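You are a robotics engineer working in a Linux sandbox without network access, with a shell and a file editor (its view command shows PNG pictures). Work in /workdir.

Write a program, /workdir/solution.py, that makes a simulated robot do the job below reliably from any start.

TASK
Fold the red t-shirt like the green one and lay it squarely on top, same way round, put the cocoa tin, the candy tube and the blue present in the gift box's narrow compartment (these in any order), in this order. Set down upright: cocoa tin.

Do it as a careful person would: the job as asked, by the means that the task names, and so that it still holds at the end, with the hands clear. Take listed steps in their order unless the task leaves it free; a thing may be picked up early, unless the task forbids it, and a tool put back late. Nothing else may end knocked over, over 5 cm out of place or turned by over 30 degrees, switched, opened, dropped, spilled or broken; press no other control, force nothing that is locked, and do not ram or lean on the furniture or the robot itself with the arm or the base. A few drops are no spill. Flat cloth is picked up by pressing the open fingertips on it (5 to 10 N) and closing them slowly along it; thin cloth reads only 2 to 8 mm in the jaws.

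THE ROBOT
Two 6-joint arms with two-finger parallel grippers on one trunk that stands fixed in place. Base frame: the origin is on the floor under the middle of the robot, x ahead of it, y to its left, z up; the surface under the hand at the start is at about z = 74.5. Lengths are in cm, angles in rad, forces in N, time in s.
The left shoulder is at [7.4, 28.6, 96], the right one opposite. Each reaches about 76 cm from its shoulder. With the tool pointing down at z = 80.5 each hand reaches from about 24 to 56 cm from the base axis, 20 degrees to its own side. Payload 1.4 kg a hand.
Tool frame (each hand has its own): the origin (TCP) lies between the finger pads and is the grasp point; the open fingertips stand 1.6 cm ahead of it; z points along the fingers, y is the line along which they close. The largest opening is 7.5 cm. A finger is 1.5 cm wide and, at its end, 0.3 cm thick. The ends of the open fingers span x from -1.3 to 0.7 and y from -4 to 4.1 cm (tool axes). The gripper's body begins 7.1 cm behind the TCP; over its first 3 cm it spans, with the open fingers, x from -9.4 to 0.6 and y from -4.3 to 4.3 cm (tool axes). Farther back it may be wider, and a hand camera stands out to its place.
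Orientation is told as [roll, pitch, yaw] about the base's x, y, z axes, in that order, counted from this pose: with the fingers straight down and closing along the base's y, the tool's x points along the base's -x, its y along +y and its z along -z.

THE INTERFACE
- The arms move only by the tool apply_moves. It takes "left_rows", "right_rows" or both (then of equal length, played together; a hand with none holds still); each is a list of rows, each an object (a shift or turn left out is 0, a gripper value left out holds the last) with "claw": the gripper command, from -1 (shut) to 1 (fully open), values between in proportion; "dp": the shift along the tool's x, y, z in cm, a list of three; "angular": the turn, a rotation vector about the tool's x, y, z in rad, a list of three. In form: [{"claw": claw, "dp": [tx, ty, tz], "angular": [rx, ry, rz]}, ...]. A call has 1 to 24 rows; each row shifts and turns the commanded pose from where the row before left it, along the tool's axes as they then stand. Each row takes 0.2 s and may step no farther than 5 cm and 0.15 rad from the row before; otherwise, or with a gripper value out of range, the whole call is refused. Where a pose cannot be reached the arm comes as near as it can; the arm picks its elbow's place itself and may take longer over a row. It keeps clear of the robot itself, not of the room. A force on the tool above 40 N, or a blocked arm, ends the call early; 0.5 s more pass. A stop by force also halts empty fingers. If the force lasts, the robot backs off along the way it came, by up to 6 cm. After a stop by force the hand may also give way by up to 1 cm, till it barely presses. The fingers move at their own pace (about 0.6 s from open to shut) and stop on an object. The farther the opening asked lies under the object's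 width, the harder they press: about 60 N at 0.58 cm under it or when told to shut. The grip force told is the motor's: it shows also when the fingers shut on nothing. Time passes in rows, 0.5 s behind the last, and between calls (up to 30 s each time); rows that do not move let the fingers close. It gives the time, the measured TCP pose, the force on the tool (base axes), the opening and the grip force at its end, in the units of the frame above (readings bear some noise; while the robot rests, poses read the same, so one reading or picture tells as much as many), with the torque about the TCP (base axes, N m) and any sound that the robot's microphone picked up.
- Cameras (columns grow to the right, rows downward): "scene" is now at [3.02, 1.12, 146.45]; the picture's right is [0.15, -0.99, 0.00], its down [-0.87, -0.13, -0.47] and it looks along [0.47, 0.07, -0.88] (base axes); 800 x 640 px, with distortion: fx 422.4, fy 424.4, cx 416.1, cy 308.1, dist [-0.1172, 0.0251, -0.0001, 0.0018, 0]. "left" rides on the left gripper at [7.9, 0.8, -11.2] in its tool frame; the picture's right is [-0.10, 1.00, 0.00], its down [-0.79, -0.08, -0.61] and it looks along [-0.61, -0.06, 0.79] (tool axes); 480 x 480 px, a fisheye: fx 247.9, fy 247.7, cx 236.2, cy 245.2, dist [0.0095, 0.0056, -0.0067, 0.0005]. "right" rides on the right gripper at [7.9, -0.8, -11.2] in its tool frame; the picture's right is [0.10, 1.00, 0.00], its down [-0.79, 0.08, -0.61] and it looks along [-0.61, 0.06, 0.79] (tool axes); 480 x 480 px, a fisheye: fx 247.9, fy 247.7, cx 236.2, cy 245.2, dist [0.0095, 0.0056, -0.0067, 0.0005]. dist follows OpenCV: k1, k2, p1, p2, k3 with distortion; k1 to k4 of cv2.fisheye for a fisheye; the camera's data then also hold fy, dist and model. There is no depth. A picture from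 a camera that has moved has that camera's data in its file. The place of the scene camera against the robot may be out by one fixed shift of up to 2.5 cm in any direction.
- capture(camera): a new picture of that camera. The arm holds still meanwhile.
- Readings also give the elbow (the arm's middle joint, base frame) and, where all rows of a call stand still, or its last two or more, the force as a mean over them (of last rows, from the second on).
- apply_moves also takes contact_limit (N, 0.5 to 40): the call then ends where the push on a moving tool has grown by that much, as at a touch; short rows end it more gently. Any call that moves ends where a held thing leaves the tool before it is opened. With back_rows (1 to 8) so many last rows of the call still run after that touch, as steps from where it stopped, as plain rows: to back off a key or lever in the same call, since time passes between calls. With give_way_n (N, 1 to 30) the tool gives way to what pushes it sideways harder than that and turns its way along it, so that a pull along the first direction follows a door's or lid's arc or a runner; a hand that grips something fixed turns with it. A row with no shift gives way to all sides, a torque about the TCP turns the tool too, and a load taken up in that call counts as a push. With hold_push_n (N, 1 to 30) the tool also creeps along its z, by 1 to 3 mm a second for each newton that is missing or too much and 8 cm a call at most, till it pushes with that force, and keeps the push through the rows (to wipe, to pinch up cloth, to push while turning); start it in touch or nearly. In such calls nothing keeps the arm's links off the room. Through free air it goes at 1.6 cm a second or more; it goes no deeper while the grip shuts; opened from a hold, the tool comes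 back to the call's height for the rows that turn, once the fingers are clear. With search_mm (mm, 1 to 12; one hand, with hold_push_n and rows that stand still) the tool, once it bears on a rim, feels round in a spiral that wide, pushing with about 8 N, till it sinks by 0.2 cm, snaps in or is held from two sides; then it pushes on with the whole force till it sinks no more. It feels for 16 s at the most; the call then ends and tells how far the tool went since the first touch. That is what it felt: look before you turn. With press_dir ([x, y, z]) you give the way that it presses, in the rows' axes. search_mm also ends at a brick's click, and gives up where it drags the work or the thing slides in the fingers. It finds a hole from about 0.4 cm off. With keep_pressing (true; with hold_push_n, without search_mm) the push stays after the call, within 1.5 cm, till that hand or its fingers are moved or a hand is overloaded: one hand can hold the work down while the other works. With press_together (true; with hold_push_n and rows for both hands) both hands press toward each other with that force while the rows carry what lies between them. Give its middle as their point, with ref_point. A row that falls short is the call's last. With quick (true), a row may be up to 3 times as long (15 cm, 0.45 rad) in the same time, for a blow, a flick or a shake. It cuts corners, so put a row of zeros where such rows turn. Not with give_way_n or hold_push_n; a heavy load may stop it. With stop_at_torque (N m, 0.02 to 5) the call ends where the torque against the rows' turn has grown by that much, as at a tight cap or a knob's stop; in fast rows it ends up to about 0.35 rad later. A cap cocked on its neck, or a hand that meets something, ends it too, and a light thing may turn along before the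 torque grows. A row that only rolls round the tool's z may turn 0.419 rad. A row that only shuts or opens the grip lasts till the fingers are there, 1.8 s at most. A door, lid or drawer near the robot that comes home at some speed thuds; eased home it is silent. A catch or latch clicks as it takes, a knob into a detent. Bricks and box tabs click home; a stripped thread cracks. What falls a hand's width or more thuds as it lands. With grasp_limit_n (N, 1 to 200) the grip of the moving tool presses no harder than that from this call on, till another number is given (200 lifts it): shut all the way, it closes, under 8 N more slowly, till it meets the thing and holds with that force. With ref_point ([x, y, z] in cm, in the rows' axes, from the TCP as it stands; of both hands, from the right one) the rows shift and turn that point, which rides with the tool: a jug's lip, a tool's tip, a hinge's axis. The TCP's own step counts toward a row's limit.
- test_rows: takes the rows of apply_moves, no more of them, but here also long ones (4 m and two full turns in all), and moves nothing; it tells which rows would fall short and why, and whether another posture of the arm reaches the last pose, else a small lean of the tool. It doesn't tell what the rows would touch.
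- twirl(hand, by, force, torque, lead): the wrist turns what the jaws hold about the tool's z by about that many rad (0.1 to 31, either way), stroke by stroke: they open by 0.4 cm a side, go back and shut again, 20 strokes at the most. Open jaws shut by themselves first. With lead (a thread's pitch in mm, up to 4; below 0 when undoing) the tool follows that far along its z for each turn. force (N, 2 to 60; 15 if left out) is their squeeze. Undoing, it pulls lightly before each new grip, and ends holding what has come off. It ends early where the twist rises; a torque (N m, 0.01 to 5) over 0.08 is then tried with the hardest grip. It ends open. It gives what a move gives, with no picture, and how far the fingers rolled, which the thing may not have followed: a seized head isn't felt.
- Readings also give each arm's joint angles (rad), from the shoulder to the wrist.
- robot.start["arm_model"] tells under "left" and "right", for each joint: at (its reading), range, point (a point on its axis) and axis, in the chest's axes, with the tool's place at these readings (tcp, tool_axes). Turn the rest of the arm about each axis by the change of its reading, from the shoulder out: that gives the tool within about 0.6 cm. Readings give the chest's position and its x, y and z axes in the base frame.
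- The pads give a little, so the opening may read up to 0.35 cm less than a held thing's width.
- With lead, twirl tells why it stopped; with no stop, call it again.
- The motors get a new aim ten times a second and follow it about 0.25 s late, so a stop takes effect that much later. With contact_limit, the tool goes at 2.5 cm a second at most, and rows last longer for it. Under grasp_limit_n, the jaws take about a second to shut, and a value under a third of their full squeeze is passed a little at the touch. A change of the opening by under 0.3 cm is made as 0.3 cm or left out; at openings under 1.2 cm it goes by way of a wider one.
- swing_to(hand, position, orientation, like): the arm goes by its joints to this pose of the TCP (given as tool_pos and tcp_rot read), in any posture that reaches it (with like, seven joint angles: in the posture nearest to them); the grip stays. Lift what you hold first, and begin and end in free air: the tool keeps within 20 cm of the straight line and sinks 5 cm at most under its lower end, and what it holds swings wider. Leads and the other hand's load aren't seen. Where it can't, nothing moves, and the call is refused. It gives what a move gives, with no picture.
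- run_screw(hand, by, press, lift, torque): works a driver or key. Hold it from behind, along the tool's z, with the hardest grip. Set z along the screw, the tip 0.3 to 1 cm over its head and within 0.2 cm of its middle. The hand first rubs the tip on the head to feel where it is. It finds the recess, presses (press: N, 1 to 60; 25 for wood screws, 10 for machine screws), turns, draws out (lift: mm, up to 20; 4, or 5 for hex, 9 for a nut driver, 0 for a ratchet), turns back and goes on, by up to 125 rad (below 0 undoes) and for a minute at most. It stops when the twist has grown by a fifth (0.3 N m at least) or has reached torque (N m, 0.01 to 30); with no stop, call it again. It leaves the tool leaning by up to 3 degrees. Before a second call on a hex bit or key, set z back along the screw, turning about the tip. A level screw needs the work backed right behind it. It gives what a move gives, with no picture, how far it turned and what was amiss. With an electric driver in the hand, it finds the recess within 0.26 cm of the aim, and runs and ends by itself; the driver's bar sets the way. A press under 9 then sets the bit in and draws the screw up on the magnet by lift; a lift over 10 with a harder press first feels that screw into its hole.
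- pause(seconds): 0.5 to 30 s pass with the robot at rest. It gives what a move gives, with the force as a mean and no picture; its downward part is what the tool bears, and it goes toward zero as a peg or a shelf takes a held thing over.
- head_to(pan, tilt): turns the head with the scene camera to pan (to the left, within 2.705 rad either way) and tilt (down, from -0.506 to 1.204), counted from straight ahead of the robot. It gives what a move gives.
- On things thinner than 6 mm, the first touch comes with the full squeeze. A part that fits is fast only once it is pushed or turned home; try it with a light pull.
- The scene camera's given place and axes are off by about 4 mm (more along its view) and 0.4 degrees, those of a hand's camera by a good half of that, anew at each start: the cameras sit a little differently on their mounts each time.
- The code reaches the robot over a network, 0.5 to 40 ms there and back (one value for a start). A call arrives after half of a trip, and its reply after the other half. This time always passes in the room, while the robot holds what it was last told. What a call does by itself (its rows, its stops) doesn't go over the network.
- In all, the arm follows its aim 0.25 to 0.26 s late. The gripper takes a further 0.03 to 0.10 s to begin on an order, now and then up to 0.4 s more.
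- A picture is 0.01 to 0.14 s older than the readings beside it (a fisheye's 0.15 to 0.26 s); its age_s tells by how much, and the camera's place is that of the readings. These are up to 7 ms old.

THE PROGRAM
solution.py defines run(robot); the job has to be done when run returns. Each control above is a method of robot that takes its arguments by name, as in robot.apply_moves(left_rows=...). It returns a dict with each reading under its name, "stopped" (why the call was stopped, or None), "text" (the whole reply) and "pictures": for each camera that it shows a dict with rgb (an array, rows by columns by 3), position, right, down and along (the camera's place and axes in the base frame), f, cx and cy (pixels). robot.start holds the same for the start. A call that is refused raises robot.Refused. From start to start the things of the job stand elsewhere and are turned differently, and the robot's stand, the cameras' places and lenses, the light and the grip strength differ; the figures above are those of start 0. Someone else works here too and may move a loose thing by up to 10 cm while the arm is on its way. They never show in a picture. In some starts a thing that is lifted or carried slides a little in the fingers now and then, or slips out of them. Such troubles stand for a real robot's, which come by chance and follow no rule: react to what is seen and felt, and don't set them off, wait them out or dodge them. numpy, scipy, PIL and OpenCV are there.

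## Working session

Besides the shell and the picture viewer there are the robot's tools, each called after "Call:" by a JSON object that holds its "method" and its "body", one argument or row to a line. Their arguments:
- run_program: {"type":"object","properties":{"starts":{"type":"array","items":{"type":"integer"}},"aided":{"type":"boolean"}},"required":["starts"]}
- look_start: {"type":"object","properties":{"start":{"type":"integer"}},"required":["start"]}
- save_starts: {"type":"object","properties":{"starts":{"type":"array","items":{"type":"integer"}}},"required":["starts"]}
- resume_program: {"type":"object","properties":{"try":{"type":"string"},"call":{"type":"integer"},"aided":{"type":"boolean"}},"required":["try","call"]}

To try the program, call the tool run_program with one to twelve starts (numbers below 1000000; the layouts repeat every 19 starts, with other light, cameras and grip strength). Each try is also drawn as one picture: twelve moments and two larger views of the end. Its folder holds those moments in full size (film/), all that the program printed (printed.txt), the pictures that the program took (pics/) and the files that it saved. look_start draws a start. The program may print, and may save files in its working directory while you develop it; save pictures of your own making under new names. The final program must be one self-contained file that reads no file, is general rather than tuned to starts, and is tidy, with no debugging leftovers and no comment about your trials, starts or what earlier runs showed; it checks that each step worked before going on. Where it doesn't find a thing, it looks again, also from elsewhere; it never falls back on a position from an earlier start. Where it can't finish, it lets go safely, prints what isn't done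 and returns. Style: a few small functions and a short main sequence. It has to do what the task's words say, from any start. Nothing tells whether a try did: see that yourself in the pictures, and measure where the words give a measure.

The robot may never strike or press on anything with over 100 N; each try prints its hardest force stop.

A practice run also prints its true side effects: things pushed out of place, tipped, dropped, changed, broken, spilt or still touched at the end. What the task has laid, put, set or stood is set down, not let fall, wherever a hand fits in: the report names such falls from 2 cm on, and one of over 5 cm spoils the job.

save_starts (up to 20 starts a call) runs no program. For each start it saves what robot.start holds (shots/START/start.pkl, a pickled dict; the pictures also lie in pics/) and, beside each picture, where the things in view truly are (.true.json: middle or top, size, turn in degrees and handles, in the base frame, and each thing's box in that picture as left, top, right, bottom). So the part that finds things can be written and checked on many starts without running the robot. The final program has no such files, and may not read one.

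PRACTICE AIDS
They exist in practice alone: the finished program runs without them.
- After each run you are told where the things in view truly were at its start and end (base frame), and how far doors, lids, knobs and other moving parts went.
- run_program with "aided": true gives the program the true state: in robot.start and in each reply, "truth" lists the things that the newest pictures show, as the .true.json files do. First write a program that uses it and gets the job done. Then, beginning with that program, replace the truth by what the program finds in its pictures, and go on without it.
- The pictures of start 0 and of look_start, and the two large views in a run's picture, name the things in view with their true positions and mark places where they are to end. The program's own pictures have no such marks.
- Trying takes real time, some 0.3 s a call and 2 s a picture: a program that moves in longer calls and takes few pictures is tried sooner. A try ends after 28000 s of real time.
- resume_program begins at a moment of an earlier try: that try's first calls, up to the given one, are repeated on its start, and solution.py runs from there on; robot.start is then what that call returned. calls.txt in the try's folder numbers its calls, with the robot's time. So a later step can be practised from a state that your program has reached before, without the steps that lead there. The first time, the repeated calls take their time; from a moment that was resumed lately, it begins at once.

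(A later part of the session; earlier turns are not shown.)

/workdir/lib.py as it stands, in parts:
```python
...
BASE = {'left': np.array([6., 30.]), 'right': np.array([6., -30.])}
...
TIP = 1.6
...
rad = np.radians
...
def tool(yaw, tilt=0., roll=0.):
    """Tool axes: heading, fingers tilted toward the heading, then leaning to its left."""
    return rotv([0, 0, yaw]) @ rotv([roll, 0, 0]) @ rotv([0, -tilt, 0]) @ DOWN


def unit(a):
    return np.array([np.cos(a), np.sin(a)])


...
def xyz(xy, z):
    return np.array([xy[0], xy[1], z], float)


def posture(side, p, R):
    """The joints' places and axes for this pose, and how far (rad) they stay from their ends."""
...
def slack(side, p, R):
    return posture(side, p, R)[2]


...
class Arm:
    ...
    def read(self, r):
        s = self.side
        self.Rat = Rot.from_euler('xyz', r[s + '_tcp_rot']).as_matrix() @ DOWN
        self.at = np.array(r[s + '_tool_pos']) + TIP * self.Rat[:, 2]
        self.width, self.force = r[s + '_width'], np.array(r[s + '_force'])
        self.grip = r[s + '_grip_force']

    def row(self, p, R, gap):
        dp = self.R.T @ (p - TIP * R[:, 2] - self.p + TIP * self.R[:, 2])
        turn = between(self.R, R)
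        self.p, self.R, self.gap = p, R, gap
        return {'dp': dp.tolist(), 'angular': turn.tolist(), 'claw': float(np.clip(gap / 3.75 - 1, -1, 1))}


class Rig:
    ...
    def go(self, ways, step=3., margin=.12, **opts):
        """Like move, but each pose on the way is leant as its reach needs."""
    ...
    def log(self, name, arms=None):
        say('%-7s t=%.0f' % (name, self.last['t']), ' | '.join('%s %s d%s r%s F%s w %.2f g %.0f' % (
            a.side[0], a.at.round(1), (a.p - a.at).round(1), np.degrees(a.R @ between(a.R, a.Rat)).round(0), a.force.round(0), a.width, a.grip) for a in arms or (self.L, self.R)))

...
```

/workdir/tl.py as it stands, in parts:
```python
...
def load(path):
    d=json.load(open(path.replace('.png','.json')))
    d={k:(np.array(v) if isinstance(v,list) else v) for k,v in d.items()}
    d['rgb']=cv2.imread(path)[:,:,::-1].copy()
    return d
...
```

```bash
cd /workdir && cat runs/008_start0/log.txt | cut -c1-2500
```

```text
{'stopped': None, 't': 0.0, 'left_tool_pos': [26.82, 5.74, 96.06], 'left_tcp_rot': [-0.001, -0.016, -0.013], 'left_force': [-0.2, 0.6, -0.6], 'left_wrist_torque': [0.03, 0.03, 0.02], 'left_width': 7.5, 'left_grip_force': 0.1, 'left_joint angles': [0.771, 0.29, 0.0, 1.567, 1.272, 1.58, 0.759], 'left_elbow': [12.78, 23.39, 121.29], 'right_tool_pos': [28.63, -27.07, 95.87], 'right_tcp_rot': [0.012, 0.0, 0.007], 'right_force': [0.1, -0.7, 0.1], 'right_wrist_torque': [0.02, 0.01, 0.02], 'right_width': 7.5, 'right_grip_force': 0.0, 'right_joint angles': [0.101, 0.003, 0.0, 1.908, 1.23, 1.559, 0.094], 'right_elbow': [8.09, -29.81, 122.41], 'chest position': [0.01, 0.01, 96.0], 'chest axes': [[1.0, 0.0, 0.0], [0.0, 1.0, 0.0], [0.0, 0.0, 1.0]], 'head pan, tilt': [0.145, 1.077]}
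{'stopped': None, 'text': 'left hand would fall short: row 2, 3, 4, 5, 6, 7, 8, 9, 10, 11, 12, 13, 14, 15, 16, 17, 18, 19, 20 (row 2: joint 4 at its end (1 is at the shoulder); short by 5.2 cm and 0.0 rad; no clear posture reaches the last pose from here; it does with the tool turned by [0.0, -0.262, 0.0] rad about the base axes)\nright hand would fall short: row 9, 10 (row 9: the arm would meet the other arm; short by 0.4 cm and 0.0 rad; no clear posture reaches the last pose from here; it does with the tool turned by [0.262, 0.0, 0.0] rad about the base axes)', 'left hand would fall short': 'row 2, 3, 4, 5, 6, 7, 8, 9, 10, 11, 12, 13, 14, 15, 16, 17, 18, 19, 20 (row 2: joint 4 at its end (1 is at the shoulder); short by 5.2 cm and 0.0 rad; no clear posture reaches the last pose from here; it does with the tool turned by [0.0, -0.262, 0.0] rad about the base axes)', 'right hand would fall short': 'row 9, 10 (row 9: the arm would meet the other arm; short by 0.4 cm and 0.0 rad; no clear posture reaches the last pose from here; it does with the tool turned by [0.262, 0.0, 0.0] rad about the base axes)', 'truth': [{'name': 'red t-shirt', 'centre': [45.0, 32.1, 74.7], 'corners': [[56.9, 57.1, 74.8], [22.1, 49.1, 74.7], [21.6, 15.8, 74.7], [56.1, 6.7, 74.8]], 'top_z': 75.4, 'own_corners': [[21.6, 15.8, 74.7], [22.1, 49.1, 74.7], [56.9, 57.1, 74.8], [56.1, 6.7, 74.8]], 'lies_open': 1.0, 'neck': [65.3, 31.8, 74.7]}, {'name': 'cocoa tin', 'centre': [37.2, -37.6, 77.5], 'size': [4.6, 4.6, 6.0], 'yaw': -13.0, 'tilt': 0, 'foot_top_z': [74.5, 80.5]}, {'name': "gift box's narrow compartment", 'top': [61.1, -13.6, 74.9], 'size': [23.8, 8.5], 'yaw': -89.0}, {'name': 'candy tube', 'centre': [28.7, -40.2, 78.2], 'size': [3.6, 3.6, 7.5], 'yaw': 169.0, 'tilt': 0, 'foot_top_z': [74.5, 82.0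]}, {'name': 'blue present', 'centre': [52.3, -39.6, 76.3], 'size': [4.2, 4.2, 3.6], 'yaw': -17.0, 'tilt': 0, 'foot_top_z': [74.5, 78.1]}, {'name': 'folded green t-shirt', 'centre': [42.9, -13.9, 75.9], 'size': [18.9, 22.9, 2.1], 'yaw': -89.0, 'tilt': 0, 'foot_top_z': [74.9, 77.0]}, {'name': 'flat gift box', 'centre': [47.8, -13.8, 76.0], 'size': [25.0, 36.0, 3.0], 'yaw': -89.0, 'tilt': 0, 'foot_top_z': [74.5, 77.5]}], 'pictures': {}}
{'stopped': None, 'text': 'left hand would fall short: row 2, 3, 4, 5, 6, 7, 8, 9, 10, 11, 12, 13, 14, 15, 16, 17, 18, 19, 20 (row 2: joint 4 at its end (1 is at the shoulder); short by 13.0 cm and 0.0 rad; no clear posture reaches the last pose from here; it does with the tool turned by [-0.227, -0.471, 0.0] rad about the base axes)', 'left hand would fall short': 'row 2, 3, 4, 5, 6, 7, 8, 9, 10, 11, 12, 13, 14, 15, 16, 17, 18, 19, 20 (row 2: joint 4 at its end (1 is at the shoulder); short by 13.0 cm and 0.0 rad; no clear posture reaches the last pose from here; it does with the tool turned by [-0.227, -0.471, 0.0] rad about the base axes)', 'truth': [{'name': 'red t-shirt', 'centre': [45.0, 32.1, 74.7], 'corners': [[56.9, 57.1, 74.8], [22.1, 49.1, 74.7], [21.6, 15.8, 74.7], [56.1, 6.7, 74.8]], 'top_z': 75.4, 'own_corners': [[21.6, 15.8, 74.7], [22.1, 49.1, 74.7], [56.9, 57.1, 74.8], [56.1, 6.7, 74.8]], 'lies_open': 1.0, 'neck': [65.3, 31.8, 74.7]}, {'name': 'cocoa tin', 'centre': [37.2, -37.6, 77.5], 'size': [4.6, 4.6, 6.0], 'yaw': -13.0, 'tilt': 0, 'foot_top_z': [74.5, 80.5]}, {'name': "gift box's narrow compartment", 'top': [61.1, -13.6, 74.9], 'size': [23.8, 8.5], 'yaw': -89.0}, {'name': 'candy tube', 'centre': [28.7, -40.2, 78.2], 'size': [3.6, 3.6, 7.5], 'yaw': 169.0, 'tilt': 0, 'foot_top_z': [74.5, 82.0]}, {'name': 'blue present',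 'centre': [52.3, -39.6, 76.3], 'size': [4.2, 4.2, 3.6], 'yaw': -17.0, 'tilt': 0, 'foot_top_z': [74.5, 78.1]}, {'name': 'folded green t-shirt', 'centre': [42.9, -13.9, 75.9], 'size': [18.9, 22.9, 2.1], 'yaw': -89.0, 'tilt': 0, 'foot_top_z': [74.9, 77.0]}, {'name': 'flat gift box', 'centre': [47.8, -13.8, 76.0], 'size': [25.0, 36.0, 3.0], 'yaw': -89.0, 'tilt': 0, 'foot_top_z': [74.5, 77.5]}], 'pictures': {}}
```

```bash
cd /workdir && cat > exp5.py <<'E'
import pickle, re
def probe(g, poses):
    keep = {a: (a.p, a.R, a.gap) for a in poses}
    rows = {a.side + '_rows': [a.row(p, R, 0.) for p, R in poses[a]] for a in poses}
    for a in poses:
        a.p, a.R, a.gap = keep[a]
    return g.robot.test_rows(**rows)

def run(robot):
    g = Rig(robot); L, R = g.L, g.R
    rng = np.random.default_rng(int(abs(robot.start['left_tool_pos'][1]) * 1000))
    g.go({L: [(xyz((36, 20), 92), tool(0, rad(20)), 0.)], R: [(xyz((30, -20), 92), tool(0, rad(20)), 0.)]}, step=4.5)
    out = []
    while len(out) < 700:
        c = np.array([rng.uniform(30, 52), rng.uniform(-25, 22), rng.uniform(77, 98)])
        RL = tool(rad(rng.uniform(-70, 50)), rad(rng.uniform(-20, 50)), rad(rng.uniform(-70, 25)))
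        RR = tool(rad(rng.uniform(-50, 90)), rad(rng.uniform(-20, 50)), rad(rng.uniform(-35, 50)))
        d = xyz(-unit(rad(rng.uniform(-20, 100))), rng.normal() * .1)
        d /= np.linalg.norm(d)
        if slack('left', c, RL) < .05:
            continue
        ds = [k for k in np.arange(28, 5, -1.)]
        ok = [slack('right', c + k * d, RR) > .05 and np.linalg.norm((c + k * d)[:2] - BASE['right']) > 15 for k in ds]
        if not all(ok[4:]):
            continue
        ds = [k for k, o in zip(ds, ok) if o]
        ds = ds[-20:] if len(ds) < 23 else ds
        r = probe(g, {L: [(c, RL)] * len(ds), R: [(c + k * d, RR) for k in ds]})
        out.append((c, RL, RR, d, ds, r['text']))
    pickle.dump(out, open('probes.pkl', 'wb'))
E
cat lib.py exp5.py > solution.py
python - <<'E'
import json,glob,numpy as np
for s in range(19):
    t=json.load(open(glob.glob(f'/workdir/shots/{s}/pics/*scene.true.json')[0]))
    t=t if isinstance(t,list) else t.get('things',t)
    d={x['name']:x for x in t}
    g=d['folded green t-shirt']; r=d['red t-shirt']; c=np.array(r['own_corners'])
    print(s,'G',g['centre'][:2],round(g['yaw']+90),'| hem',((c[0]+c[1])/2)[:2].round(0),round(np.degrees(np.arctan2(*(c[1]-c[0])[1::-1]))-90),'|',[(n[:3],d[n]['centre'][:2]) for n in ('cocoa tin','candy tube','blue present') if n in d])
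E
```

```text
0 G [42.9, -13.9] 1 | hem [22. 32.] -1 | [('coc', [37.2, -37.6]), ('can', [28.7, -40.2]), ('blu', [52.3, -39.6])]
1 G [41.3, -17.3] -2 | hem [26. 38.] -6 | [('coc', [33.6, -35.4]), ('can', [23.4, -30.9]), ('blu', [43.1, -35.5])]
2 G [44.1, -16.1] -3 | hem [25. 25.] 4 | [('coc', [24.4, -34.9]), ('can', [46.5, -33.8]), ('blu', [40.3, -40.6])]
3 G [41.4, -9.1] -1 | hem [32. 34.] 7 | [('coc', [51.3, -30.1]), ('can', [27.5, -27.6]), ('blu', [37.7, -34.1])]
4 G [39.0, -14.7] 6 | hem [28. 35.] -14 | [('coc', [32.0, -35.2]), ('can', [55.7, -35.7]), ('blu', [40.7, -33.5])]
5 G [41.6, -15.0] -11 | hem [27. 25.] 7 | [('coc', [51.7, -40.6]), ('can', [22.4, -26.8]), ('blu', [42.7, -37.9])]
6 G [37.4, -13.3] -6 | hem [26. 34.] -10 | [('coc', [29.7, -40.2]), ('can', [35.6, -32.3]), ('blu', [51.0, -41.0])]
7 G [35.8, -19.1] 3 | hem [25. 34.] -8 | [('coc', [24.0, -39.3]), ('can', [39.7, -40.9]), ('blu', [48.9, -38.9])]
8 G [44.4, -18.1] 16 | hem [24. 28.] 2 | [('coc', [47.7, -40.4]), ('can', [25.7, -38.3]), ('blu', [40.2, -39.4])]
9 G [45.9, -9.7] -6 | hem [29. 28.] 8 | [('coc', [33.7, -32.9]), ('can', [54.4, -32.6]), ('blu', [47.0, -31.7])]
10 G [30.1, -10.2] 0 | hem [22. 31.] -2 | [('coc', [21.1, -32.1]), ('can', [37.9, -28.5]), ('blu', [46.2, -35.1])]
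11 G [38.3, -10.5] -7 | hem [25. 36.] -5 | [('coc', [25.0, -34.4]), ('can', [32.9, -34.2]), ('blu', [53.6, -36.7])]
12 G [48.4, -19.1] 11 | hem [34. 36.] -4 | [('coc', [33.1, -38.5]), ('can', [39.5, -41.2]), ('blu', [53.7, -40.6])]
13 G [39.5, -7.3] -2 | hem [29. 29.] 2 | [('coc', [30.6, -29.6]), ('can', [41.5, -25.8]), ('blu', [48.4, -25.4])]
14 G [50.0, -12.7] 6 | hem [31. 34.] -3 | [('coc', [53.6, -35.0]), ('can', [29.4, -20.3]), ('blu', [31.1, -31.9])]
15 G [42.0, -13.7] 0 | hem [29. 36.] -7 | [('coc', [50.7, -32.7]), ('can', [39.4, -33.3]), ('blu', [30.5, -30.9])]
16 G [47.9, -20.2] -14 | hem [31. 19.] 6 | [('coc', [33.8, -44.0]), ('can', [56.2, -45.7]), ('blu', [43.4, -45.0])]
17 G [41.5, -11.6] -2 | hem [32. 34.] 4 | [('coc', [42.6, -30.1]), ('can', [54.2, -30.5]), ('blu', [31.0, -30.8])]
18 G [49.9, -20.0] 6 | hem [34. 25.] -7 | [('coc', [42.4, -45.2]), ('can', [50.0, -49.2]), ('blu', [54.8, -41.1])]
```

Call:
{"method": "run_program", "body": {
  "starts": [0,1,2]
}}

```text
start 0: the program ran to its end; ended at 17 s after 701 calls; force stops 0; side effects: none; picture: runs/009_start0/film.png
truly, at the start (base frame, cm): red t-shirt middle [45.0, 32.1, 74.7], its own corners (two of the hem, then the upper outer ends) [[21.6, 15.8, 74.7], [22.1, 49.1, 74.7], [56.9, 57.1, 74.8], [56.1, 6.7, 74.8]], the middle of its top edge [65.3, 31.8, 74.7], 100% lying open; cocoa tin middle [37.2, -37.6, 77.5], turned -13.0 degrees; gift box's narrow compartment top [61.1, -13.6, 74.9], turned -89.0 degrees; candy tube middle [28.7, -40.2, 78.2], turned 169.0 degrees; blue present middle [52.3, -39.6, 76.3], turned -17.0 degrees; folded green t-shirt middle [42.9, -13.9, 75.9], turned -89.0 degrees; flat gift box middle [47.8, -13.8, 76.0], turned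 -89.0 degrees
truly, at the end (base frame, cm): red t-shirt middle [45.0, 32.1, 74.7], its own corners (two of the hem, then the upper outer ends) [[21.6, 15.8, 74.7], [22.1, 49.1, 74.7], [56.9, 57.1, 74.8], [56.1, 6.7, 74.8]], the middle of its top edge [65.3, 31.8, 74.7], 100% lying open; cocoa tin middle [37.2, -37.6, 77.5], turned -13.0 degrees; gift box's narrow compartment top [61.1, -13.6, 74.9], turned -89.0 degrees; candy tube middle [28.7, -40.2, 78.2], turned 169.0 degrees; blue present middle [52.3, -39.6, 76.3], turned -17.0 degrees; folded green t-shirt middle [42.9, -13.9, 75.9], turned -89.0 degrees; flat gift box middle [47.8, -13.8, 76.0], turned -89.0 degrees

start 1: the program ran to its end; ended at 10 s after 701 calls; force stops 0; side effects: none; picture: runs/009_start1/film.png
truly, at the start (base frame, cm): red t-shirt middle [48.6, 35.6, 74.7], its own corners (two of the hem, then the upper outer ends) [[23.9, 21.3, 74.7], [27.2, 54.5, 74.7], [62.5, 59.6, 74.8], [57.6, 9.4, 74.8]], the middle of its top edge [68.8, 33.7, 74.7], 100% lying open; cocoa tin middle [33.6, -35.4, 77.5], turned -82.0 degrees; gift box's narrow compartment top [59.4, -17.8, 74.9], turned -92.0 degrees; candy tube middle [23.4, -30.9, 78.2], turned -173.0 degrees; blue present middle [43.1, -35.5, 76.3], turned 79.0 degrees; folded green t-shirt middle [41.3, -17.3, 75.9], turned -92.0 degrees; flat gift box middle [46.2, -17.4, 76.0], turned -92.0 degrees
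truly, at the end (base frame, cm): red t-shirt middle [48.6, 35.6, 74.7], its own corners (two of the hem, then the upper outer ends) [[23.9, 21.3, 74.7], [27.2, 54.5, 74.7], [62.5, 59.6, 74.8], [57.6, 9.4, 74.8]], the middle of its top edge [68.8, 33.7, 74.7], 100% lying open; cocoa tin middle [33.6, -35.4, 77.5], turned -82.0 degrees; gift box's narrow compartment top [59.4, -17.8, 74.9], turned -92.0 degrees; candy tube middle [23.4, -30.9, 78.2], turned -173.0 degrees; blue present middle [43.1, -35.5, 76.3], turned 79.0 degrees; folded green t-shirt middle [41.3, -17.3, 75.9], turned -92.0 degrees; flat gift box middle [46.2, -17.4, 76.0], turned -92.0 degrees

start 2: the program ran to its end; ended at 20 s after 701 calls; force stops 0; side effects: none; picture: runs/009_start2/film.png
truly, at the start (base frame, cm): red t-shirt middle [47.9, 26.8, 74.7], its own corners (two of the hem, then the upper outer ends) [[25.9, 8.7, 74.7], [23.7, 42.0, 74.7], [57.7, 52.8, 74.8], [61.0, 2.4, 74.8]], the middle of its top edge [68.1, 28.1, 74.7], 100% lying open; cocoa tin middle [24.4, -34.9, 77.5], turned 16.0 degrees; gift box's narrow compartment top [62.3, -16.7, 74.9], turned -92.0 degrees; candy tube middle [46.5, -33.8, 78.2], turned -74.0 degrees; blue present middle [40.3, -40.6, 76.3], turned -173.0 degrees; folded green t-shirt middle [44.1, -16.1, 75.9], turned -93.0 degrees; flat gift box middle [49.0, -16.2, 76.0], turned -92.0 degrees
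truly, at the end (base frame, cm): red t-shirt middle [47.9, 26.8, 74.7], its own corners (two of the hem, then the upper outer ends) [[25.9, 8.7, 74.7], [23.7, 42.0, 74.7], [57.7, 52.8, 74.8], [61.0, 2.4, 74.8]], the middle of its top edge [68.1, 28.1, 74.7], 100% lying open; cocoa tin middle [24.4, -34.9, 77.5], turned 16.0 degrees; gift box's narrow compartment top [62.3, -16.7, 74.9], turned -92.0 degrees; candy tube middle [46.5, -33.8, 78.2], turned -74.0 degrees; blue present middle [40.3, -40.6, 76.3], turned -173.0 degrees; folded green t-shirt middle [44.1, -16.1, 75.9], turned -93.0 degrees; flat gift box middle [49.0, -16.2, 76.0], turned -92.0 degrees
```

```bash
cd /workdir && python - <<'E'
import pickle,re,collections
D=sum([pickle.load(open(f'runs/009_start{s}/probes.pkl','rb')) for s in range(3)],[])
C=collections.Counter(re.sub(r'[-\d.]+','#',re.sub(r'row [\d, ]+\(','(',d[5])).split('; no clear')[0][:170] for d in D)
for k,v in C.most_common(14): print(v,k)
for d in D[:8]: print(d[4][0],d[4][-1],d[5][:330])
E
```

```text
1016 every row is in reach
504 right hand would fall short: (row #: the arm would meet the robot's body; short by # cm and # rad; another posture of the arm reaches the last pose)
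372 right hand would fall short: (row #: the arm would meet the other arm; short by # cm and # rad; another posture of the arm reaches the last pose)
91 right hand would fall short: (row #: the arm would meet the robot's body; short by # cm and # rad
53 right hand would fall short: (row #: the arm would meet the other arm; short by # cm and # rad
36 left hand would fall short: (row #: the arm would meet the other arm; short by # cm and # rad; another posture of the arm reaches the last pose)
right hand would fall sho
14 left hand would fall short: (row #: the arm would meet the other arm; short by # cm and # rad
12 left hand would fall short: (row #: the arm would meet the robot's body; short by # cm and # rad
2 left hand would fall short: (row #: the arm would meet the other arm; short by # cm and # rad; another posture of the arm reaches the last pose)
28.0 6.0 every row is in reach
28.0 6.0 every row is in reach
28.0 6.0 left hand would fall short: row 1 (row 1: the arm would meet the other arm; short by 2.2 cm and 0.052 rad; no clear posture reaches the last pose from here; it does with the tool turned by [-0.192, -0.367, -0.314] rad about the base axes)
right hand would fall short: row 1 (row 1: the arm would meet the robot's body; short by 6.
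24.0 6.0 every row is in reach
28.0 6.0 right hand would fall short: row 16, 17, 18, 19, 20, 21, 22, 23 (row 16: the arm would meet the other arm; short by 1.2 cm and 0.0 rad; another posture of the arm reaches the last pose)
28.0 6.0 every row is in reach
28.0 6.0 every row is in reach
28.0 6.0 right hand would fall short: row 1, 2, 3, 4, 5, 6, 7, 15, 16, 17, 18, 19, 20, 21, 22, 23 (row 1: the arm would meet the robot's body; short by 11.0 cm and 0.14 rad; another posture of the arm reaches the last pose)
```

```bash
cd /workdir && cat > fitcol.py <<'E'
import pickle,re,numpy as np
from scipy.optimize import minimize
exec(open('lib.py').read())
D=sum([pickle.load(open(f'runs/009_start{s}/probes.pkl','rb')) for s in range(3)],[])
S=[];B=[]
for c,RL,RR,d,ds,t in D:
    if 'left hand' in t: continue
    m=re.search(r'row ([\d, ]+) \(row \d+: (.*?);',t)
    rows=[int(x)-1 for x in m.group(1).split(',')] if m else []
    why=m.group(2) if m else ''
    if not m:
        for i in (len(ds)-1,len(ds)-4,len(ds)-8,len(ds)-12): S.append((c,RL,c+ds[i]*d,RR,0))
        B.append((c+ds[0]*d,RR,0))
    elif 'other arm' in why and rows[0]>0:
        k=rows[0]; S.append((c,RL,c+ds[k]*d,RR,1)); S.append((c,RL,c+ds[k-1]*d,RR,0))
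        if k>3: S.append((c,RL,c+ds[k-3]*d,RR,0))
        B.append((c+ds[0]*d,RR,0))
    elif 'body' in why and rows[0]==0:
        k=0
        while k in rows: k+=1
        B.append((c+ds[0]*d,RR,1))
        if k<len(ds): B.append((c+ds[k-1]*d,RR,1)); B.append((c+ds[k]*d,RR,0))
pickle.dump((S,B),open('v/col.pkl','wb'))
y=np.array([s[4] for s in S]); print(len(y),y.sum())
def prep(side,i):
    P=np.array([s[i] for s in S]);R=np.array([s[i+1] for s in S])
    J=np.array([posture(side,p,r)[0] for p,r in zip(P,R)])
    arm=np.stack([J[:,4],J[:,3]]+[J[:,3]+(J[:,2]-J[:,3])*t for t in (.25,.5,.75,1)],1)
    return P-TIP*R[:,:,2],R,arm
PL,RL,AL=prep('left',0);PR,RR,AR=prep('right',2)
hand=np.array([[0,0,-1,1],[-2,0,-5,2],[-2,2,-9,2.5],[-2,-2,-9,2.5],[-7,2,-9,2.5],[-7,-2,-9,2.5],[-4.4,0,-13,3],[8,0,-11.5,2.5],[3,0,-12,1.5]],float)
K=len(hand)
def gap(x):
    h=x[:4*K].reshape(K,4); r=np.r_[h[:,3],x[4*K:]]
    a=np.concatenate([PL[:,None]+np.einsum('nij,kj->nki',RL,h[:,:3]),AL],1)
    b=np.concatenate([PR[:,None]+np.einsum('nij,kj->nki',RR,h[:,:3]),AR],1)
    v=a[:,:,None]-b[:,None]; n=np.linalg.norm(v,axis=-1)
    return n-r[:,None]-r[None],v/n[...,None]
def loss(x,T):
    g,v=gap(x); m=g.min((1,2)); w=np.exp(-(g-m[:,None,None])/T); s=w.sum((1,2)); sm=m-T*np.log(s); w/=s[:,None,None]
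    sg=np.where(y,1,-1); z=sg*sm/.3; l=np.logaddexp(0,z); dl=(1/(1+np.exp(-z)))*sg/.3/(1+l*.2); L=np.log1p(l*.2)/.2
    w*=dl[:,None,None]
    gr=-(w.sum((0,2))+w.sum((0,1)))
    ga=np.einsum('nkl,nkli->nki',w,v)[:,:K]; gb=-np.einsum('nkl,nkli->nli',w,v)[:,:K]
    gh=np.einsum('nki,nij->kj',ga,RL)+np.einsum('nki,nij->kj',gb,RR)
    return L.sum()+.05*((x-x0)**2).sum(),np.r_[np.c_[gh,gr[:K]].ravel(),gr[K:]]+.1*(x-x0)
x0=np.r_[hand.ravel(),[4,4,4,4,4,4]]; x=x0.copy()
for T in (.5,.2,.05):
    x=minimize(loss,x,args=(T,),jac=True,method='L-BFGS-B',options=dict(maxiter=150)).x
    m=gap(x)[0].min((1,2)); print(T,'miss',((m>0)&(y==1)).sum(),'false',((m<0)&(y==0)).sum(),'max gap at hit',np.sort(m[y==1])[-8:].round(1),'min free',np.sort(m[y==0])[:8].round(1))
print(x[:4*K].reshape(K,4).round(1),x[4*K:].round(1))
np.save('v/col.npy',x)
E
python fitcol.py
```

```text
5301 418
0.5 miss 208 false 122 max gap at hit [3.4 4.4 4.5 4.6 5.  5.  5.1 5.2] min free [-3.7 -2.8 -1.9 -1.6 -1.5 -1.4 -1.3 -1.3]
0.2 miss 194 false 128 max gap at hit [3.4 4.5 4.5 4.7 5.  5.  5.1 5.3] min free [-3.8 -2.8 -2.  -1.7 -1.6 -1.5 -1.4 -1.4]
0.05 miss 192 false 133 max gap at hit [3.5 4.5 4.5 4.8 5.  5.1 5.1 5.3] min free [-3.8 -2.8 -2.  -1.7 -1.6 -1.5 -1.4 -1.4]
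[[ -0.9   2.3  -0.6   1.7]
 [ -3.6   1.1  -4.2   0.5]
 [ -2.1   1.   -9.5   0.7]
 [ -1.7  -5.9  -6.3   0.4]
 [ -6.5   3.2  -8.7   0.5]
 [ -7.8  -2.   -6.5   0. ]
 [ -2.   -0.9 -11.7   2.3]
 [  9.2   0.3 -11.4  -1.4]
 [  2.   -2.6 -12.9   0.6]] [6.5 2.9 5.8 3.2 4.  9. ]
```

```bash
cd /workdir && cat > exp5.py <<'E'
import pickle, re
def probe(g, poses):
    keep = {a: (a.p, a.R, a.gap) for a in poses}
    rows = {a.side + '_rows': [a.row(p, R, 0.) for p, R in poses[a]] for a in poses}
    for a in poses:
        a.p, a.R, a.gap = keep[a]
    return g.robot.test_rows(**rows)

def run(robot):
    g = Rig(robot); L, R = g.L, g.R
    rng = np.random.default_rng(int(abs(robot.start['left_tool_pos'][1]) * 1000))
    g.go({L: [(xyz((36, 20), 92), tool(0, rad(20)), 0.)], R: [(xyz((26, -27), 97), tool(0, rad(10)), 0.)]}, step=4.5)
    out = []
    for n in range(30):
        while True:
            c = np.array([rng.uniform(40, 52), rng.uniform(-5, 15), rng.uniform(86, 92)])
            RL = tool(rad(rng.uniform(-70, 50)), rad(rng.uniform(-20, 50)), rad(rng.uniform(-70, 25)))
            if slack('left', c, RL) > .1:
                break
        try:
            g.go({L: [(c, RL)]}, step=4.9)
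        except Trouble:
            continue
        c, RL = L.at, L.Rat
        m = 0
        while m < 30:
            RR = tool(rad(rng.uniform(-50, 100)), rad(rng.uniform(-20, 50)), rad(rng.uniform(-35, 50)))
            d = xyz(-unit(rad(rng.uniform(-40, 110))), rng.normal() * .1)
            d /= np.linalg.norm(d)
            ds = [k for k in np.arange(26, 2, -1.)]
            ok = [slack('right', c + k * d, RR) > .05 and np.linalg.norm((c + k * d)[:2] - BASE['right']) > 15 for k in ds]
            if not all(ok[2:20]):
                m += .02
                continue
            m += 1
            ds = [k for k, o in zip(ds, ok) if o]
            r = probe(g, {R: [(c + k * d, RR) for k in ds]})
            out.append((c, RL, RR, d, ds, r['text']))
    pickle.dump(out, open('probes.pkl', 'wb'))
E
cat lib.py exp5.py > solution.py
```

```text
(no output)
```

Call:
{"method": "run_program", "body": {
  "starts": [0,2],
  "aided": true
}}

```text
start 0: the program ran to its end; ended at 89 s after 928 calls; force stops 0; side effects: none; picture: runs/010_start0/film.png
truly, at the start (base frame, cm): red t-shirt middle [45.0, 32.1, 74.7], its own corners (two of the hem, then the upper outer ends) [[21.6, 15.8, 74.7], [22.1, 49.1, 74.7], [56.9, 57.1, 74.8], [56.1, 6.7, 74.8]], the middle of its top edge [65.3, 31.8, 74.7], 100% lying open; cocoa tin middle [37.2, -37.6, 77.5], turned -13.0 degrees; gift box's narrow compartment top [61.1, -13.6, 74.9], turned -89.0 degrees; candy tube middle [28.7, -40.2, 78.2], turned 169.0 degrees; blue present middle [52.3, -39.6, 76.3], turned -17.0 degrees; folded green t-shirt middle [42.9, -13.9, 75.9], turned -89.0 degrees; flat gift box middle [47.8, -13.8, 76.0], turned -89.0 degrees
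truly, at the end (base frame, cm): red t-shirt middle [45.0, 32.1, 74.7], its own corners (two of the hem, then the upper outer ends) [[21.6, 15.8, 74.7], [22.1, 49.1, 74.7], [56.9, 57.1, 74.8], [56.1, 6.7, 74.8]], the middle of its top edge [65.3, 31.8, 74.7], 100% lying open; cocoa tin middle [37.2, -37.6, 77.5], turned -13.0 degrees; gift box's narrow compartment top [61.1, -13.6, 74.9], turned -89.0 degrees; candy tube middle [28.7, -40.2, 78.2], turned 169.0 degrees; blue present middle [52.3, -39.6, 76.3], turned -17.0 degrees; flat gift box middle [47.8, -13.8, 76.0], turned -89.0 degrees; folded green t-shirt middle [42.9, -13.9, 75.9], turned -89.0 degrees

start 2: the program ran to its end; ended at 90 s after 924 calls; force stops 0; side effects: none; picture: runs/010_start2/film.png
truly, at the start (base frame, cm): red t-shirt middle [47.9, 26.8, 74.7], its own corners (two of the hem, then the upper outer ends) [[25.9, 8.7, 74.7], [23.7, 42.0, 74.7], [57.7, 52.8, 74.8], [61.0, 2.4, 74.8]], the middle of its top edge [68.1, 28.1, 74.7], 100% lying open; cocoa tin middle [24.4, -34.9, 77.5], turned 16.0 degrees; gift box's narrow compartment top [62.3, -16.7, 74.9], turned -92.0 degrees; candy tube middle [46.5, -33.8, 78.2], turned -74.0 degrees; blue present middle [40.3, -40.6, 76.3], turned -173.0 degrees; folded green t-shirt middle [44.1, -16.1, 75.9], turned -93.0 degrees; flat gift box middle [49.0, -16.2, 76.0], turned -92.0 degrees
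truly, at the end (base frame, cm): red t-shirt middle [47.9, 26.8, 74.7], its own corners (two of the hem, then the upper outer ends) [[25.9, 8.7, 74.7], [23.7, 42.0, 74.7], [57.7, 52.8, 74.8], [61.0, 2.4, 74.8]], the middle of its top edge [68.1, 28.1, 74.7], 100% lying open; cocoa tin middle [24.4, -34.9, 77.5], turned 16.0 degrees; gift box's narrow compartment top [62.3, -16.7, 74.9], turned -92.0 degrees; candy tube middle [46.5, -33.8, 78.2], turned -74.0 degrees; blue present middle [40.3, -40.6, 76.3], turned -173.0 degrees; folded green t-shirt middle [44.1, -16.1, 75.9], turned -93.0 degrees; flat gift box middle [49.0, -16.2, 76.0], turned -92.0 degrees
```

```bash
cd /workdir && sed -i "s#runs/009_start{s}/probes.pkl','rb')) for s in range(3)#runs/010_start{s}/probes.pkl','rb')) for s in (0,2)#" fitcol.py && python fitcol.py
```

```text
5796 520
0.5 miss 253 false 156 max gap at hit [2.9 2.9 3.2 3.3 3.4 4.3 4.4 4.5] min free [-3.9 -3.8 -2.7 -2.5 -2.5 -2.1 -2.  -2. ]
0.2 miss 233 false 170 max gap at hit [2.8 2.8 3.1 3.3 3.6 4.1 4.4 4.7] min free [-4.  -3.9 -2.7 -2.5 -2.5 -2.1 -2.1 -2. ]
0.05 miss 233 false 171 max gap at hit [2.8 2.9 2.9 3.3 3.6 3.9 4.4 4.7] min free [-4.  -3.9 -2.7 -2.6 -2.6 -2.1 -2.1 -2.1]
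[[ -0.1  -0.2  -1.    0.2]
 [ -0.3  -3.5  -5.1   0.9]
 [ -1.5   0.8  -8.7   2.3]
 [ -0.8  -5.2  -9.1  -0.2]
 [ -6.7   2.8  -6.2   0.4]
 [ -6.8  -0.9 -10.6   2.2]
 [ -4.3  -2.3 -11.7   2.1]
 [ 10.    0.5 -11.8  -1.6]
 [  3.8   0.4 -13.5  -0.9]] [6.5 2.3 5.7 3.5 3.9 9.6]
```

```bash
cd /workdir && cat > fitcol2.py <<'E'
import pickle,re,sys,numpy as np
from scipy.optimize import minimize
exec(open('lib.py').read())
S,B=pickle.load(open('v/col.pkl','rb'))
y=np.array([s[4] for s in S])
def frames(side,p,R):
    P,A,_=posture(side,p,R)
    def fr(a,b):
        z=(b-a)/np.linalg.norm(b-a); return np.c_[np.cross(A[1],z),A[1],z]
    return np.array([p-TIP*R[:,2],P[4],P[3]]),np.array([R,fr(P[3],P[4]),fr(P[2],P[3])])
def prep(side,i):
    F=[frames(side,s[i],s[i+1]) for s in S]
    return np.array([f[0] for f in F]),np.array([f[1] for f in F])
OL,FL=prep('left',0);OR,FR=prep('right',2)
init=[(0,0,0,0,1),(0,-1,0,-3,1.5),(0,-3,0,-5.5,2),(0,-2,2,-9,2.5),(0,-2,-2,-9,2.5),(0,-7,2,-9,2.5),(0,-7,-2,-9,2.5),(0,-4.4,0,-13,3.5),(0,8,0,-11.5,2),(0,3,0,-12,1.5),(0,-4.4,0,-17,3.5),(0,-4.4,0,-21,3),
 (1,0,0,0,3),(1,4,0,0,3),(1,-4,0,0,3),(1,4,0,-4,3),(1,-4,0,-4,3),(1,0,0,-7.4,3.5),
 (2,0,0,0,3.5),(2,0,0,-5,3.5),(2,3,0,-5,3.5),(2,3,0,-10,3.5),(2,3,0,-15,3.5),(2,3,0,-20,3.5),(2,0,0,-25,4)]
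lk=np.array([i[0] for i in init]); x0=np.array([i[1:] for i in init],float).ravel(); K=len(lk)
oL,fL,oR,fR=[a[:,lk].astype(np.float32) for a in (OL,FL,OR,FR)]
def gap(x):
    h=x.reshape(K,4).astype(np.float32); r=h[:,3]
    a=oL+np.einsum('nkij,kj->nki',fL,h[:,:3]); b=oR+np.einsum('nkij,kj->nki',fR,h[:,:3])
    v=a[:,:,None]-b[:,None]; n=np.sqrt((v*v).sum(-1))
    return n-r[:,None]-r[None],v/n[...,None]
def loss(x,T,W):
    g,v=gap(x); m=g.min((1,2)); w=np.exp(-(g-m[:,None,None])/T); s=w.sum((1,2)); sm=m-T*np.log(s); w/=s[:,None,None]
    sg=np.where(y,1,-1); z=np.clip(sg*sm/W,-50,50); l=np.logaddexp(0,z); dl=(1/(1+np.exp(-z)))*sg/W*(1+y)
    w*=dl[:,None,None].astype(np.float32)
    gr=-(w.sum((0,2))+w.sum((0,1)))
    ga=np.einsum('nkl,nkli->nki',w,v); gb=-np.einsum('nkl,nkli->nli',w,v)
    gh=np.einsum('nki,nkij->kj',ga,fL)+np.einsum('nki,nkij->kj',gb,fR)
    return float((l*(1+y)).sum()+.2*((x-x0)**2).sum()),np.c_[gh,gr].ravel().astype(float)+.4*(x-x0)
x=x0.copy()
for T,W in ((1,1),(.4,.5),(.1,.3)):
    x=minimize(loss,x,args=(T,W),jac=True,method='L-BFGS-B',options=dict(maxiter=120)).x
    m=gap(x)[0].min((1,2)); print(T,'miss',((m>0)&(y==1)).sum(),'false',((m<0)&(y==0)).sum(),'max gap at hit',np.sort(m[y==1])[-8:].round(1),'min free',np.sort(m[y==0])[:8].round(1),flush=True)
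print(np.c_[lk,x.reshape(K,4)].round(1).tolist())
np.save('v/col.npy',np.c_[lk,x.reshape(K,4)])
E
time python fitcol2.py
```

```text
1 miss 308 false 61 max gap at hit [2.  2.1 2.3 2.3 2.3 2.4 2.5 2.7] min free [-1.5 -0.8 -0.8 -0.7 -0.7 -0.7 -0.7 -0.7]
0.4 miss 122 false 155 max gap at hit [0.8 0.8 0.9 1.  1.  1.1 1.1 1.6] min free [-1.4 -1.  -0.9 -0.9 -0.9 -0.9 -0.9 -0.8]
0.1 miss 85 false 190 max gap at hit [0.5 0.6 0.6 0.6 1.  1.1 1.1 1.6] min free [-1.4 -1.2 -1.  -1.  -0.9 -0.9 -0.9 -0.9]
[[0.0, -0.1, 0.1, -0.0, 0.2], [0.0, -1.5, -0.6, -2.9, 0.5], [0.0, -2.7, -0.6, -5.1, 0.5], [0.0, -2.3, 1.7, -9.4, 0.0], [0.0, -1.8, -1.2, -9.3, 0.3], [0.0, -9.4, 5.1, -8.3, -0.1], [0.0, -8.6, -5.9, -7.8, -0.1], [0.0, -3.2, 2.3, -14.1, 1.7], [0.0, 9.1, 0.8, -13.1, 0.6], [0.0, 1.9, 0.0, -12.0, -0.1], [0.0, -4.4, -0.1, -15.8, 3.2], [0.0, -5.6, 0.5, -22.6, 2.4], [1.0, -2.1, -0.1, 0.7, 3.1], [1.0, 2.8, 0.3, 2.6, 1.6], [1.0, -6.8, 0.1, -0.2, 3.6], [1.0, 3.3, -2.4, -2.7, 0.1], [1.0, -1.0, -1.8, -5.4, 2.8], [1.0, 0.6, 0.2, -8.4, 4.9], [2.0, 2.7, 0.2, 2.6, 4.2], [2.0, -1.1, 0.1, -6.6, 3.8], [2.0, 2.9, 0.1, -4.6, 1.8], [2.0, 1.0, -1.0, -11.0, 0.9], [2.0, 1.5, 1.7, -14.4, 1.2], [2.0, 2.4, 0.7, -21.0, 2.2], [2.0, -1.3, -2.8, -23.6, 5.4]]
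real	1m17.299s
user	1m41.461s
sys	0m9.130s
```

```bash
cd /workdir && cat > col.py <<'E'
import numpy as np
exec(open('/workdir/lib.py').read())
M=np.load('/workdir/v/col.npy'); LK=M[:,0].astype(int)
M[:,4]=np.maximum(M[:,4],0)
def frames(side,p,R):
    P,A,_=posture(side,p,R)
    def fr(a,b):
        z=(b-a)/np.linalg.norm(b-a); return np.c_[np.cross(A[1],z),A[1],z]
    return np.array([p-TIP*R[:,2],P[4],P[3]]),np.array([R,fr(P[3],P[4]),fr(P[2],P[3])])
def balls(side,p,R):
    O,F=frames(side,p,R)
    return O[LK]+np.einsum('kij,kj->ki',F[LK],M[:,1:4])
def clearance(pl,Rl,pr,Rr,who=False):
    a,b=balls('left',pl,Rl),balls('right',pr,Rr)
    g=np.linalg.norm(a[:,None]-b[None],axis=-1)-M[:,4,None]-M[None,:,4]
    return (g.min(),np.unravel_index(g.argmin(),g.shape)) if who else g.min()
E
python - <<'E'
from col import *
import pickle,re
D=sum([pickle.load(open(f'runs/009_start{s}/probes.pkl','rb')) for s in range(3)],[])
B=[]
for c,RL,RR,d,ds,t in D:
    t=t[t.find('right hand'):] if 'right hand' in t else ''
    m=re.search(r'row ([\d, ]+) \(row \d+: (.*?);',t)
    rows=[int(x)-1 for x in m.group(1).split(',')] if m else []
    if not m: B.append((c+ds[0]*d,RR,0))
    elif 'body' in m.group(2) and rows[0]==0:
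        k=0
        while k in rows: k+=1
        if k<len(ds): B.append((c+ds[k-1]*d,RR,1)); B.append((c+ds[k]*d,RR,0))
y=np.array([b[2] for b in B]); P=np.array([balls('right',b[0],b[1]) for b in B])[:,:18]; r=M[:18,4]
best=[]
for x0 in np.arange(10,22,.5):
  for z1 in np.arange(82,94,1.):
    for z0 in (60,z1-2,z1-4):
      g=(np.hypot(np.maximum(P[...,0]-x0,0),np.maximum(np.maximum(P[...,2]-z1,z0-P[...,2]),0))-r-.5).min(1)
      best.append((((g<0)!=y).sum(),x0,z1,z0,np.sort(g[y==1])[-20].round(1),np.sort(g[y==0])[20].round(1)))
print(len(y),y.sum()); print(*sorted(best)[:6],sep='\n')
E
```

```text
1779 378
(np.int64(330), np.float64(17.0), np.float64(87.0), 60, np.float64(9.3), np.float64(-0.7))
(np.int64(334), np.float64(16.5), np.float64(87.0), 60, np.float64(9.5), np.float64(-0.5))
(np.int64(334), np.float64(17.0), np.float64(86.0), 60, np.float64(10.2), np.float64(-0.4))
(np.int64(335), np.float64(17.5), np.float64(86.0), 60, np.float64(9.9), np.float64(-0.7))
(np.int64(336), np.float64(17.0), np.float64(85.0), 60, np.float64(10.8), np.float64(-0.3))
(np.int64(338), np.float64(16.5), np.float64(86.0), 60, np.float64(10.4), np.float64(0.1))
```

```bash
cd /workdir && python - <<'E'
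from col import *
import pickle,re
D=sum([pickle.load(open(f'runs/009_start{s}/probes.pkl','rb')) for s in range(3)],[])
B=[]
for c,RL,RR,d,ds,t in D:
    t=t[t.find('right hand'):] if 'right hand' in t else ''
    m=re.search(r'row ([\d, ]+) \(row \d+: (.*?);',t)
    rows=[int(x)-1 for x in m.group(1).split(',')] if m else []
    if not m: B.append((c+ds[0]*d,RR,0))
    elif 'body' in m.group(2) and rows[0]==0:
        k=0
        while k in rows: k+=1
        if k<len(ds): B.append((c+ds[k-1]*d,RR,1)); B.append((c+ds[k]*d,RR,0))
y=np.array([b[2] for b in B]); P=np.array([balls('right',b[0],b[1]) for b in B])[:,:18]; r=M[:18,4]
import matplotlib; matplotlib.use('Agg'); import matplotlib.pyplot as plt
f,ax=plt.subplots(2,2,figsize=(11,9))
k=(P[...,0]-r).argmin(1); q=P[np.arange(len(P)),k]; q[:,0]-=r[k]
T=np.array([b[0] for b in B])
for Q,a in ((q,ax[0]),(T,ax[1])):
  for v,c in ((0,'g'),(1,'r')):
    a[0].plot(Q[y==v,0],Q[y==v,2],c+'.',ms=3); a[1].plot(Q[y==v,0],Q[y==v,1],c+'.',ms=3)
plt.tight_layout(); plt.savefig('v/a.png',dpi=80)
E
```

```text
Traceback (most recent call last):
  File "<stdin>", line 15, in <module>
ModuleNotFoundError: No module named 'matplotlib'
```

View /workdir/v/a.png

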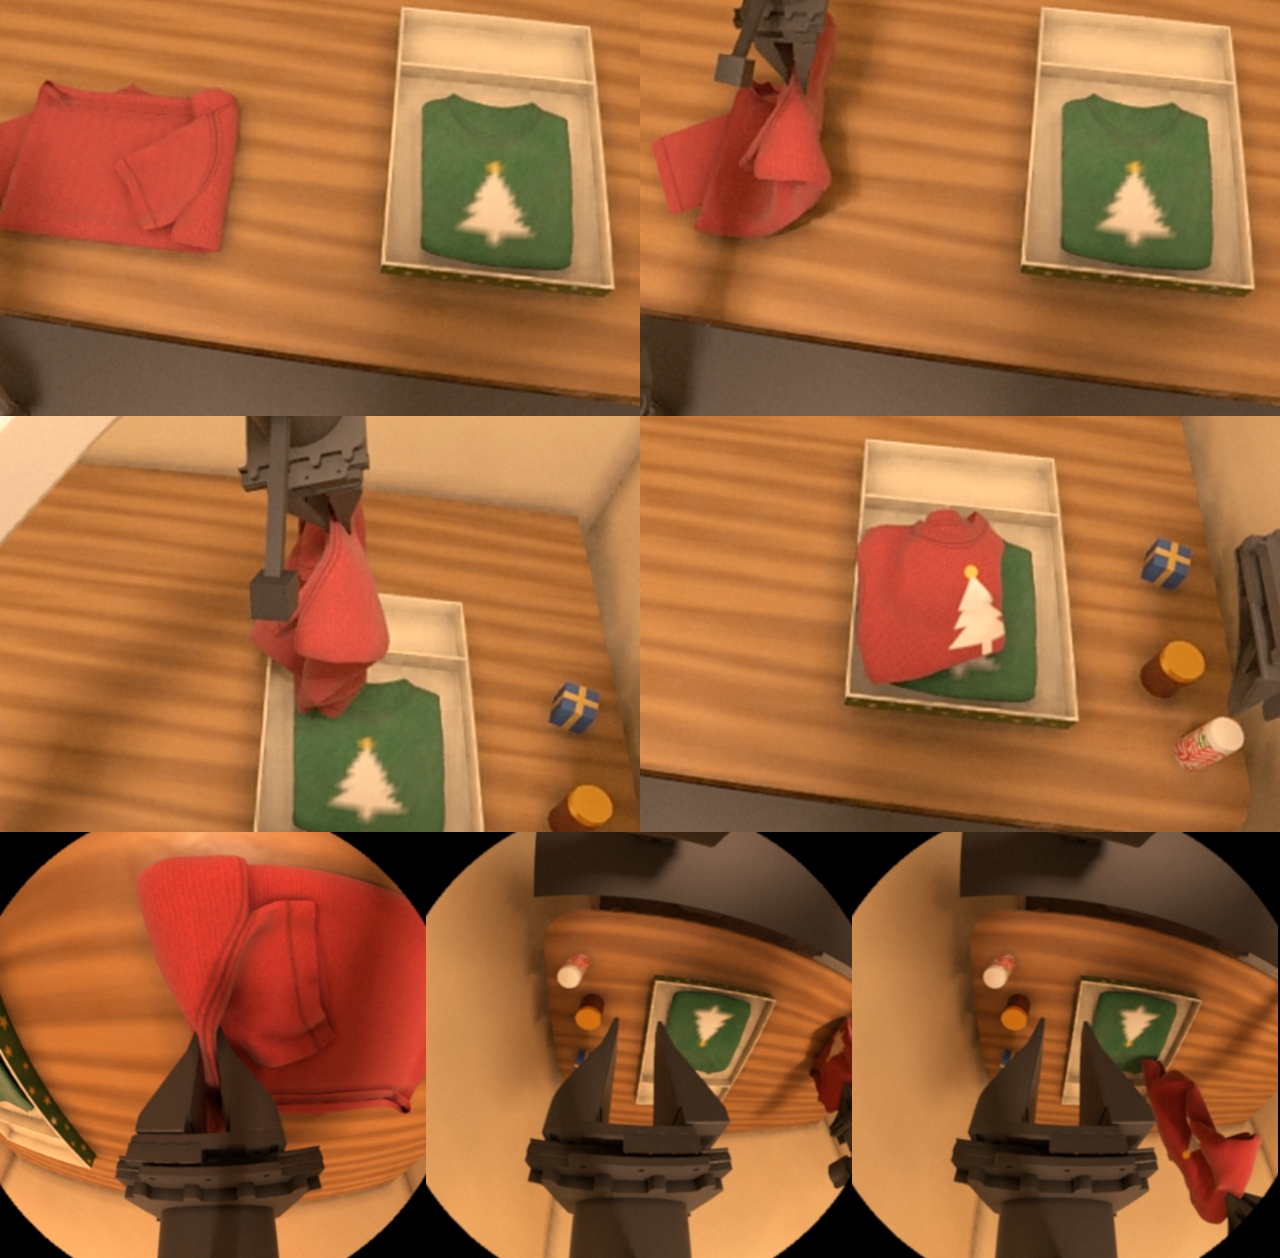

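```bash
cd /workdir; rm v/a.png; python - <<'E'
from col import *
import pickle,re
D=sum([pickle.load(open(f'runs/009_start{s}/probes.pkl','rb')) for s in range(3)],[])
B=[]
for c,RL,RR,d,ds,t in D:
    t=t[t.find('right hand'):] if 'right hand' in t else ''
    m=re.search(r'row ([\d, ]+) \(row \d+: (.*?);',t)
    rows=[int(x)-1 for x in m.group(1).split(',')] if m else []
    if not m: B.append((c+ds[0]*d,RR,0))
    elif 'body' in m.group(2) and rows[0]==0:
        k=0
        while k in rows: k+=1
        if k<len(ds): B.append((c+ds[k-1]*d,RR,1)); B.append((c+ds[k]*d,RR,0))
y=np.array([b[2] for b in B]); P=np.array([balls('right',b[0],b[1]) for b in B])[:,:18]; r=M[:18,4]
k=(P[...,0]-r).argmin(1); q=P[np.arange(len(P)),k]; q[:,0]-=r[k]
T=np.array([b[0] for b in B])
im=np.full((800,800,3),255,np.uint8)
for j,Q in enumerate((q,T)):
  for i,(ax,lo,s) in enumerate(((2,70,8),(1,-55,5))):
    for t in range(0,50,10): cv2.putText(im,str(t),(j*400+t*8,i*400+395),0,.4,(0,0,0),1)
    for t in range(lo,lo+80,10):
        if (t-lo)*s<390: cv2.putText(im,str(t),(j*400,i*400+390-(t-lo)*s),0,.4,(0,0,0),1)
    for v,c in ((0,(0,170,0)),(1,(0,0,255))):
      for p in Q[y==v]: cv2.circle(im,(int(j*400+p[0]*8),int(i*400+390-(p[ax]-lo)*s)),1,c,-1)
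cv2.imwrite('v/a.png',im)
E
```

```text
(no output)
```

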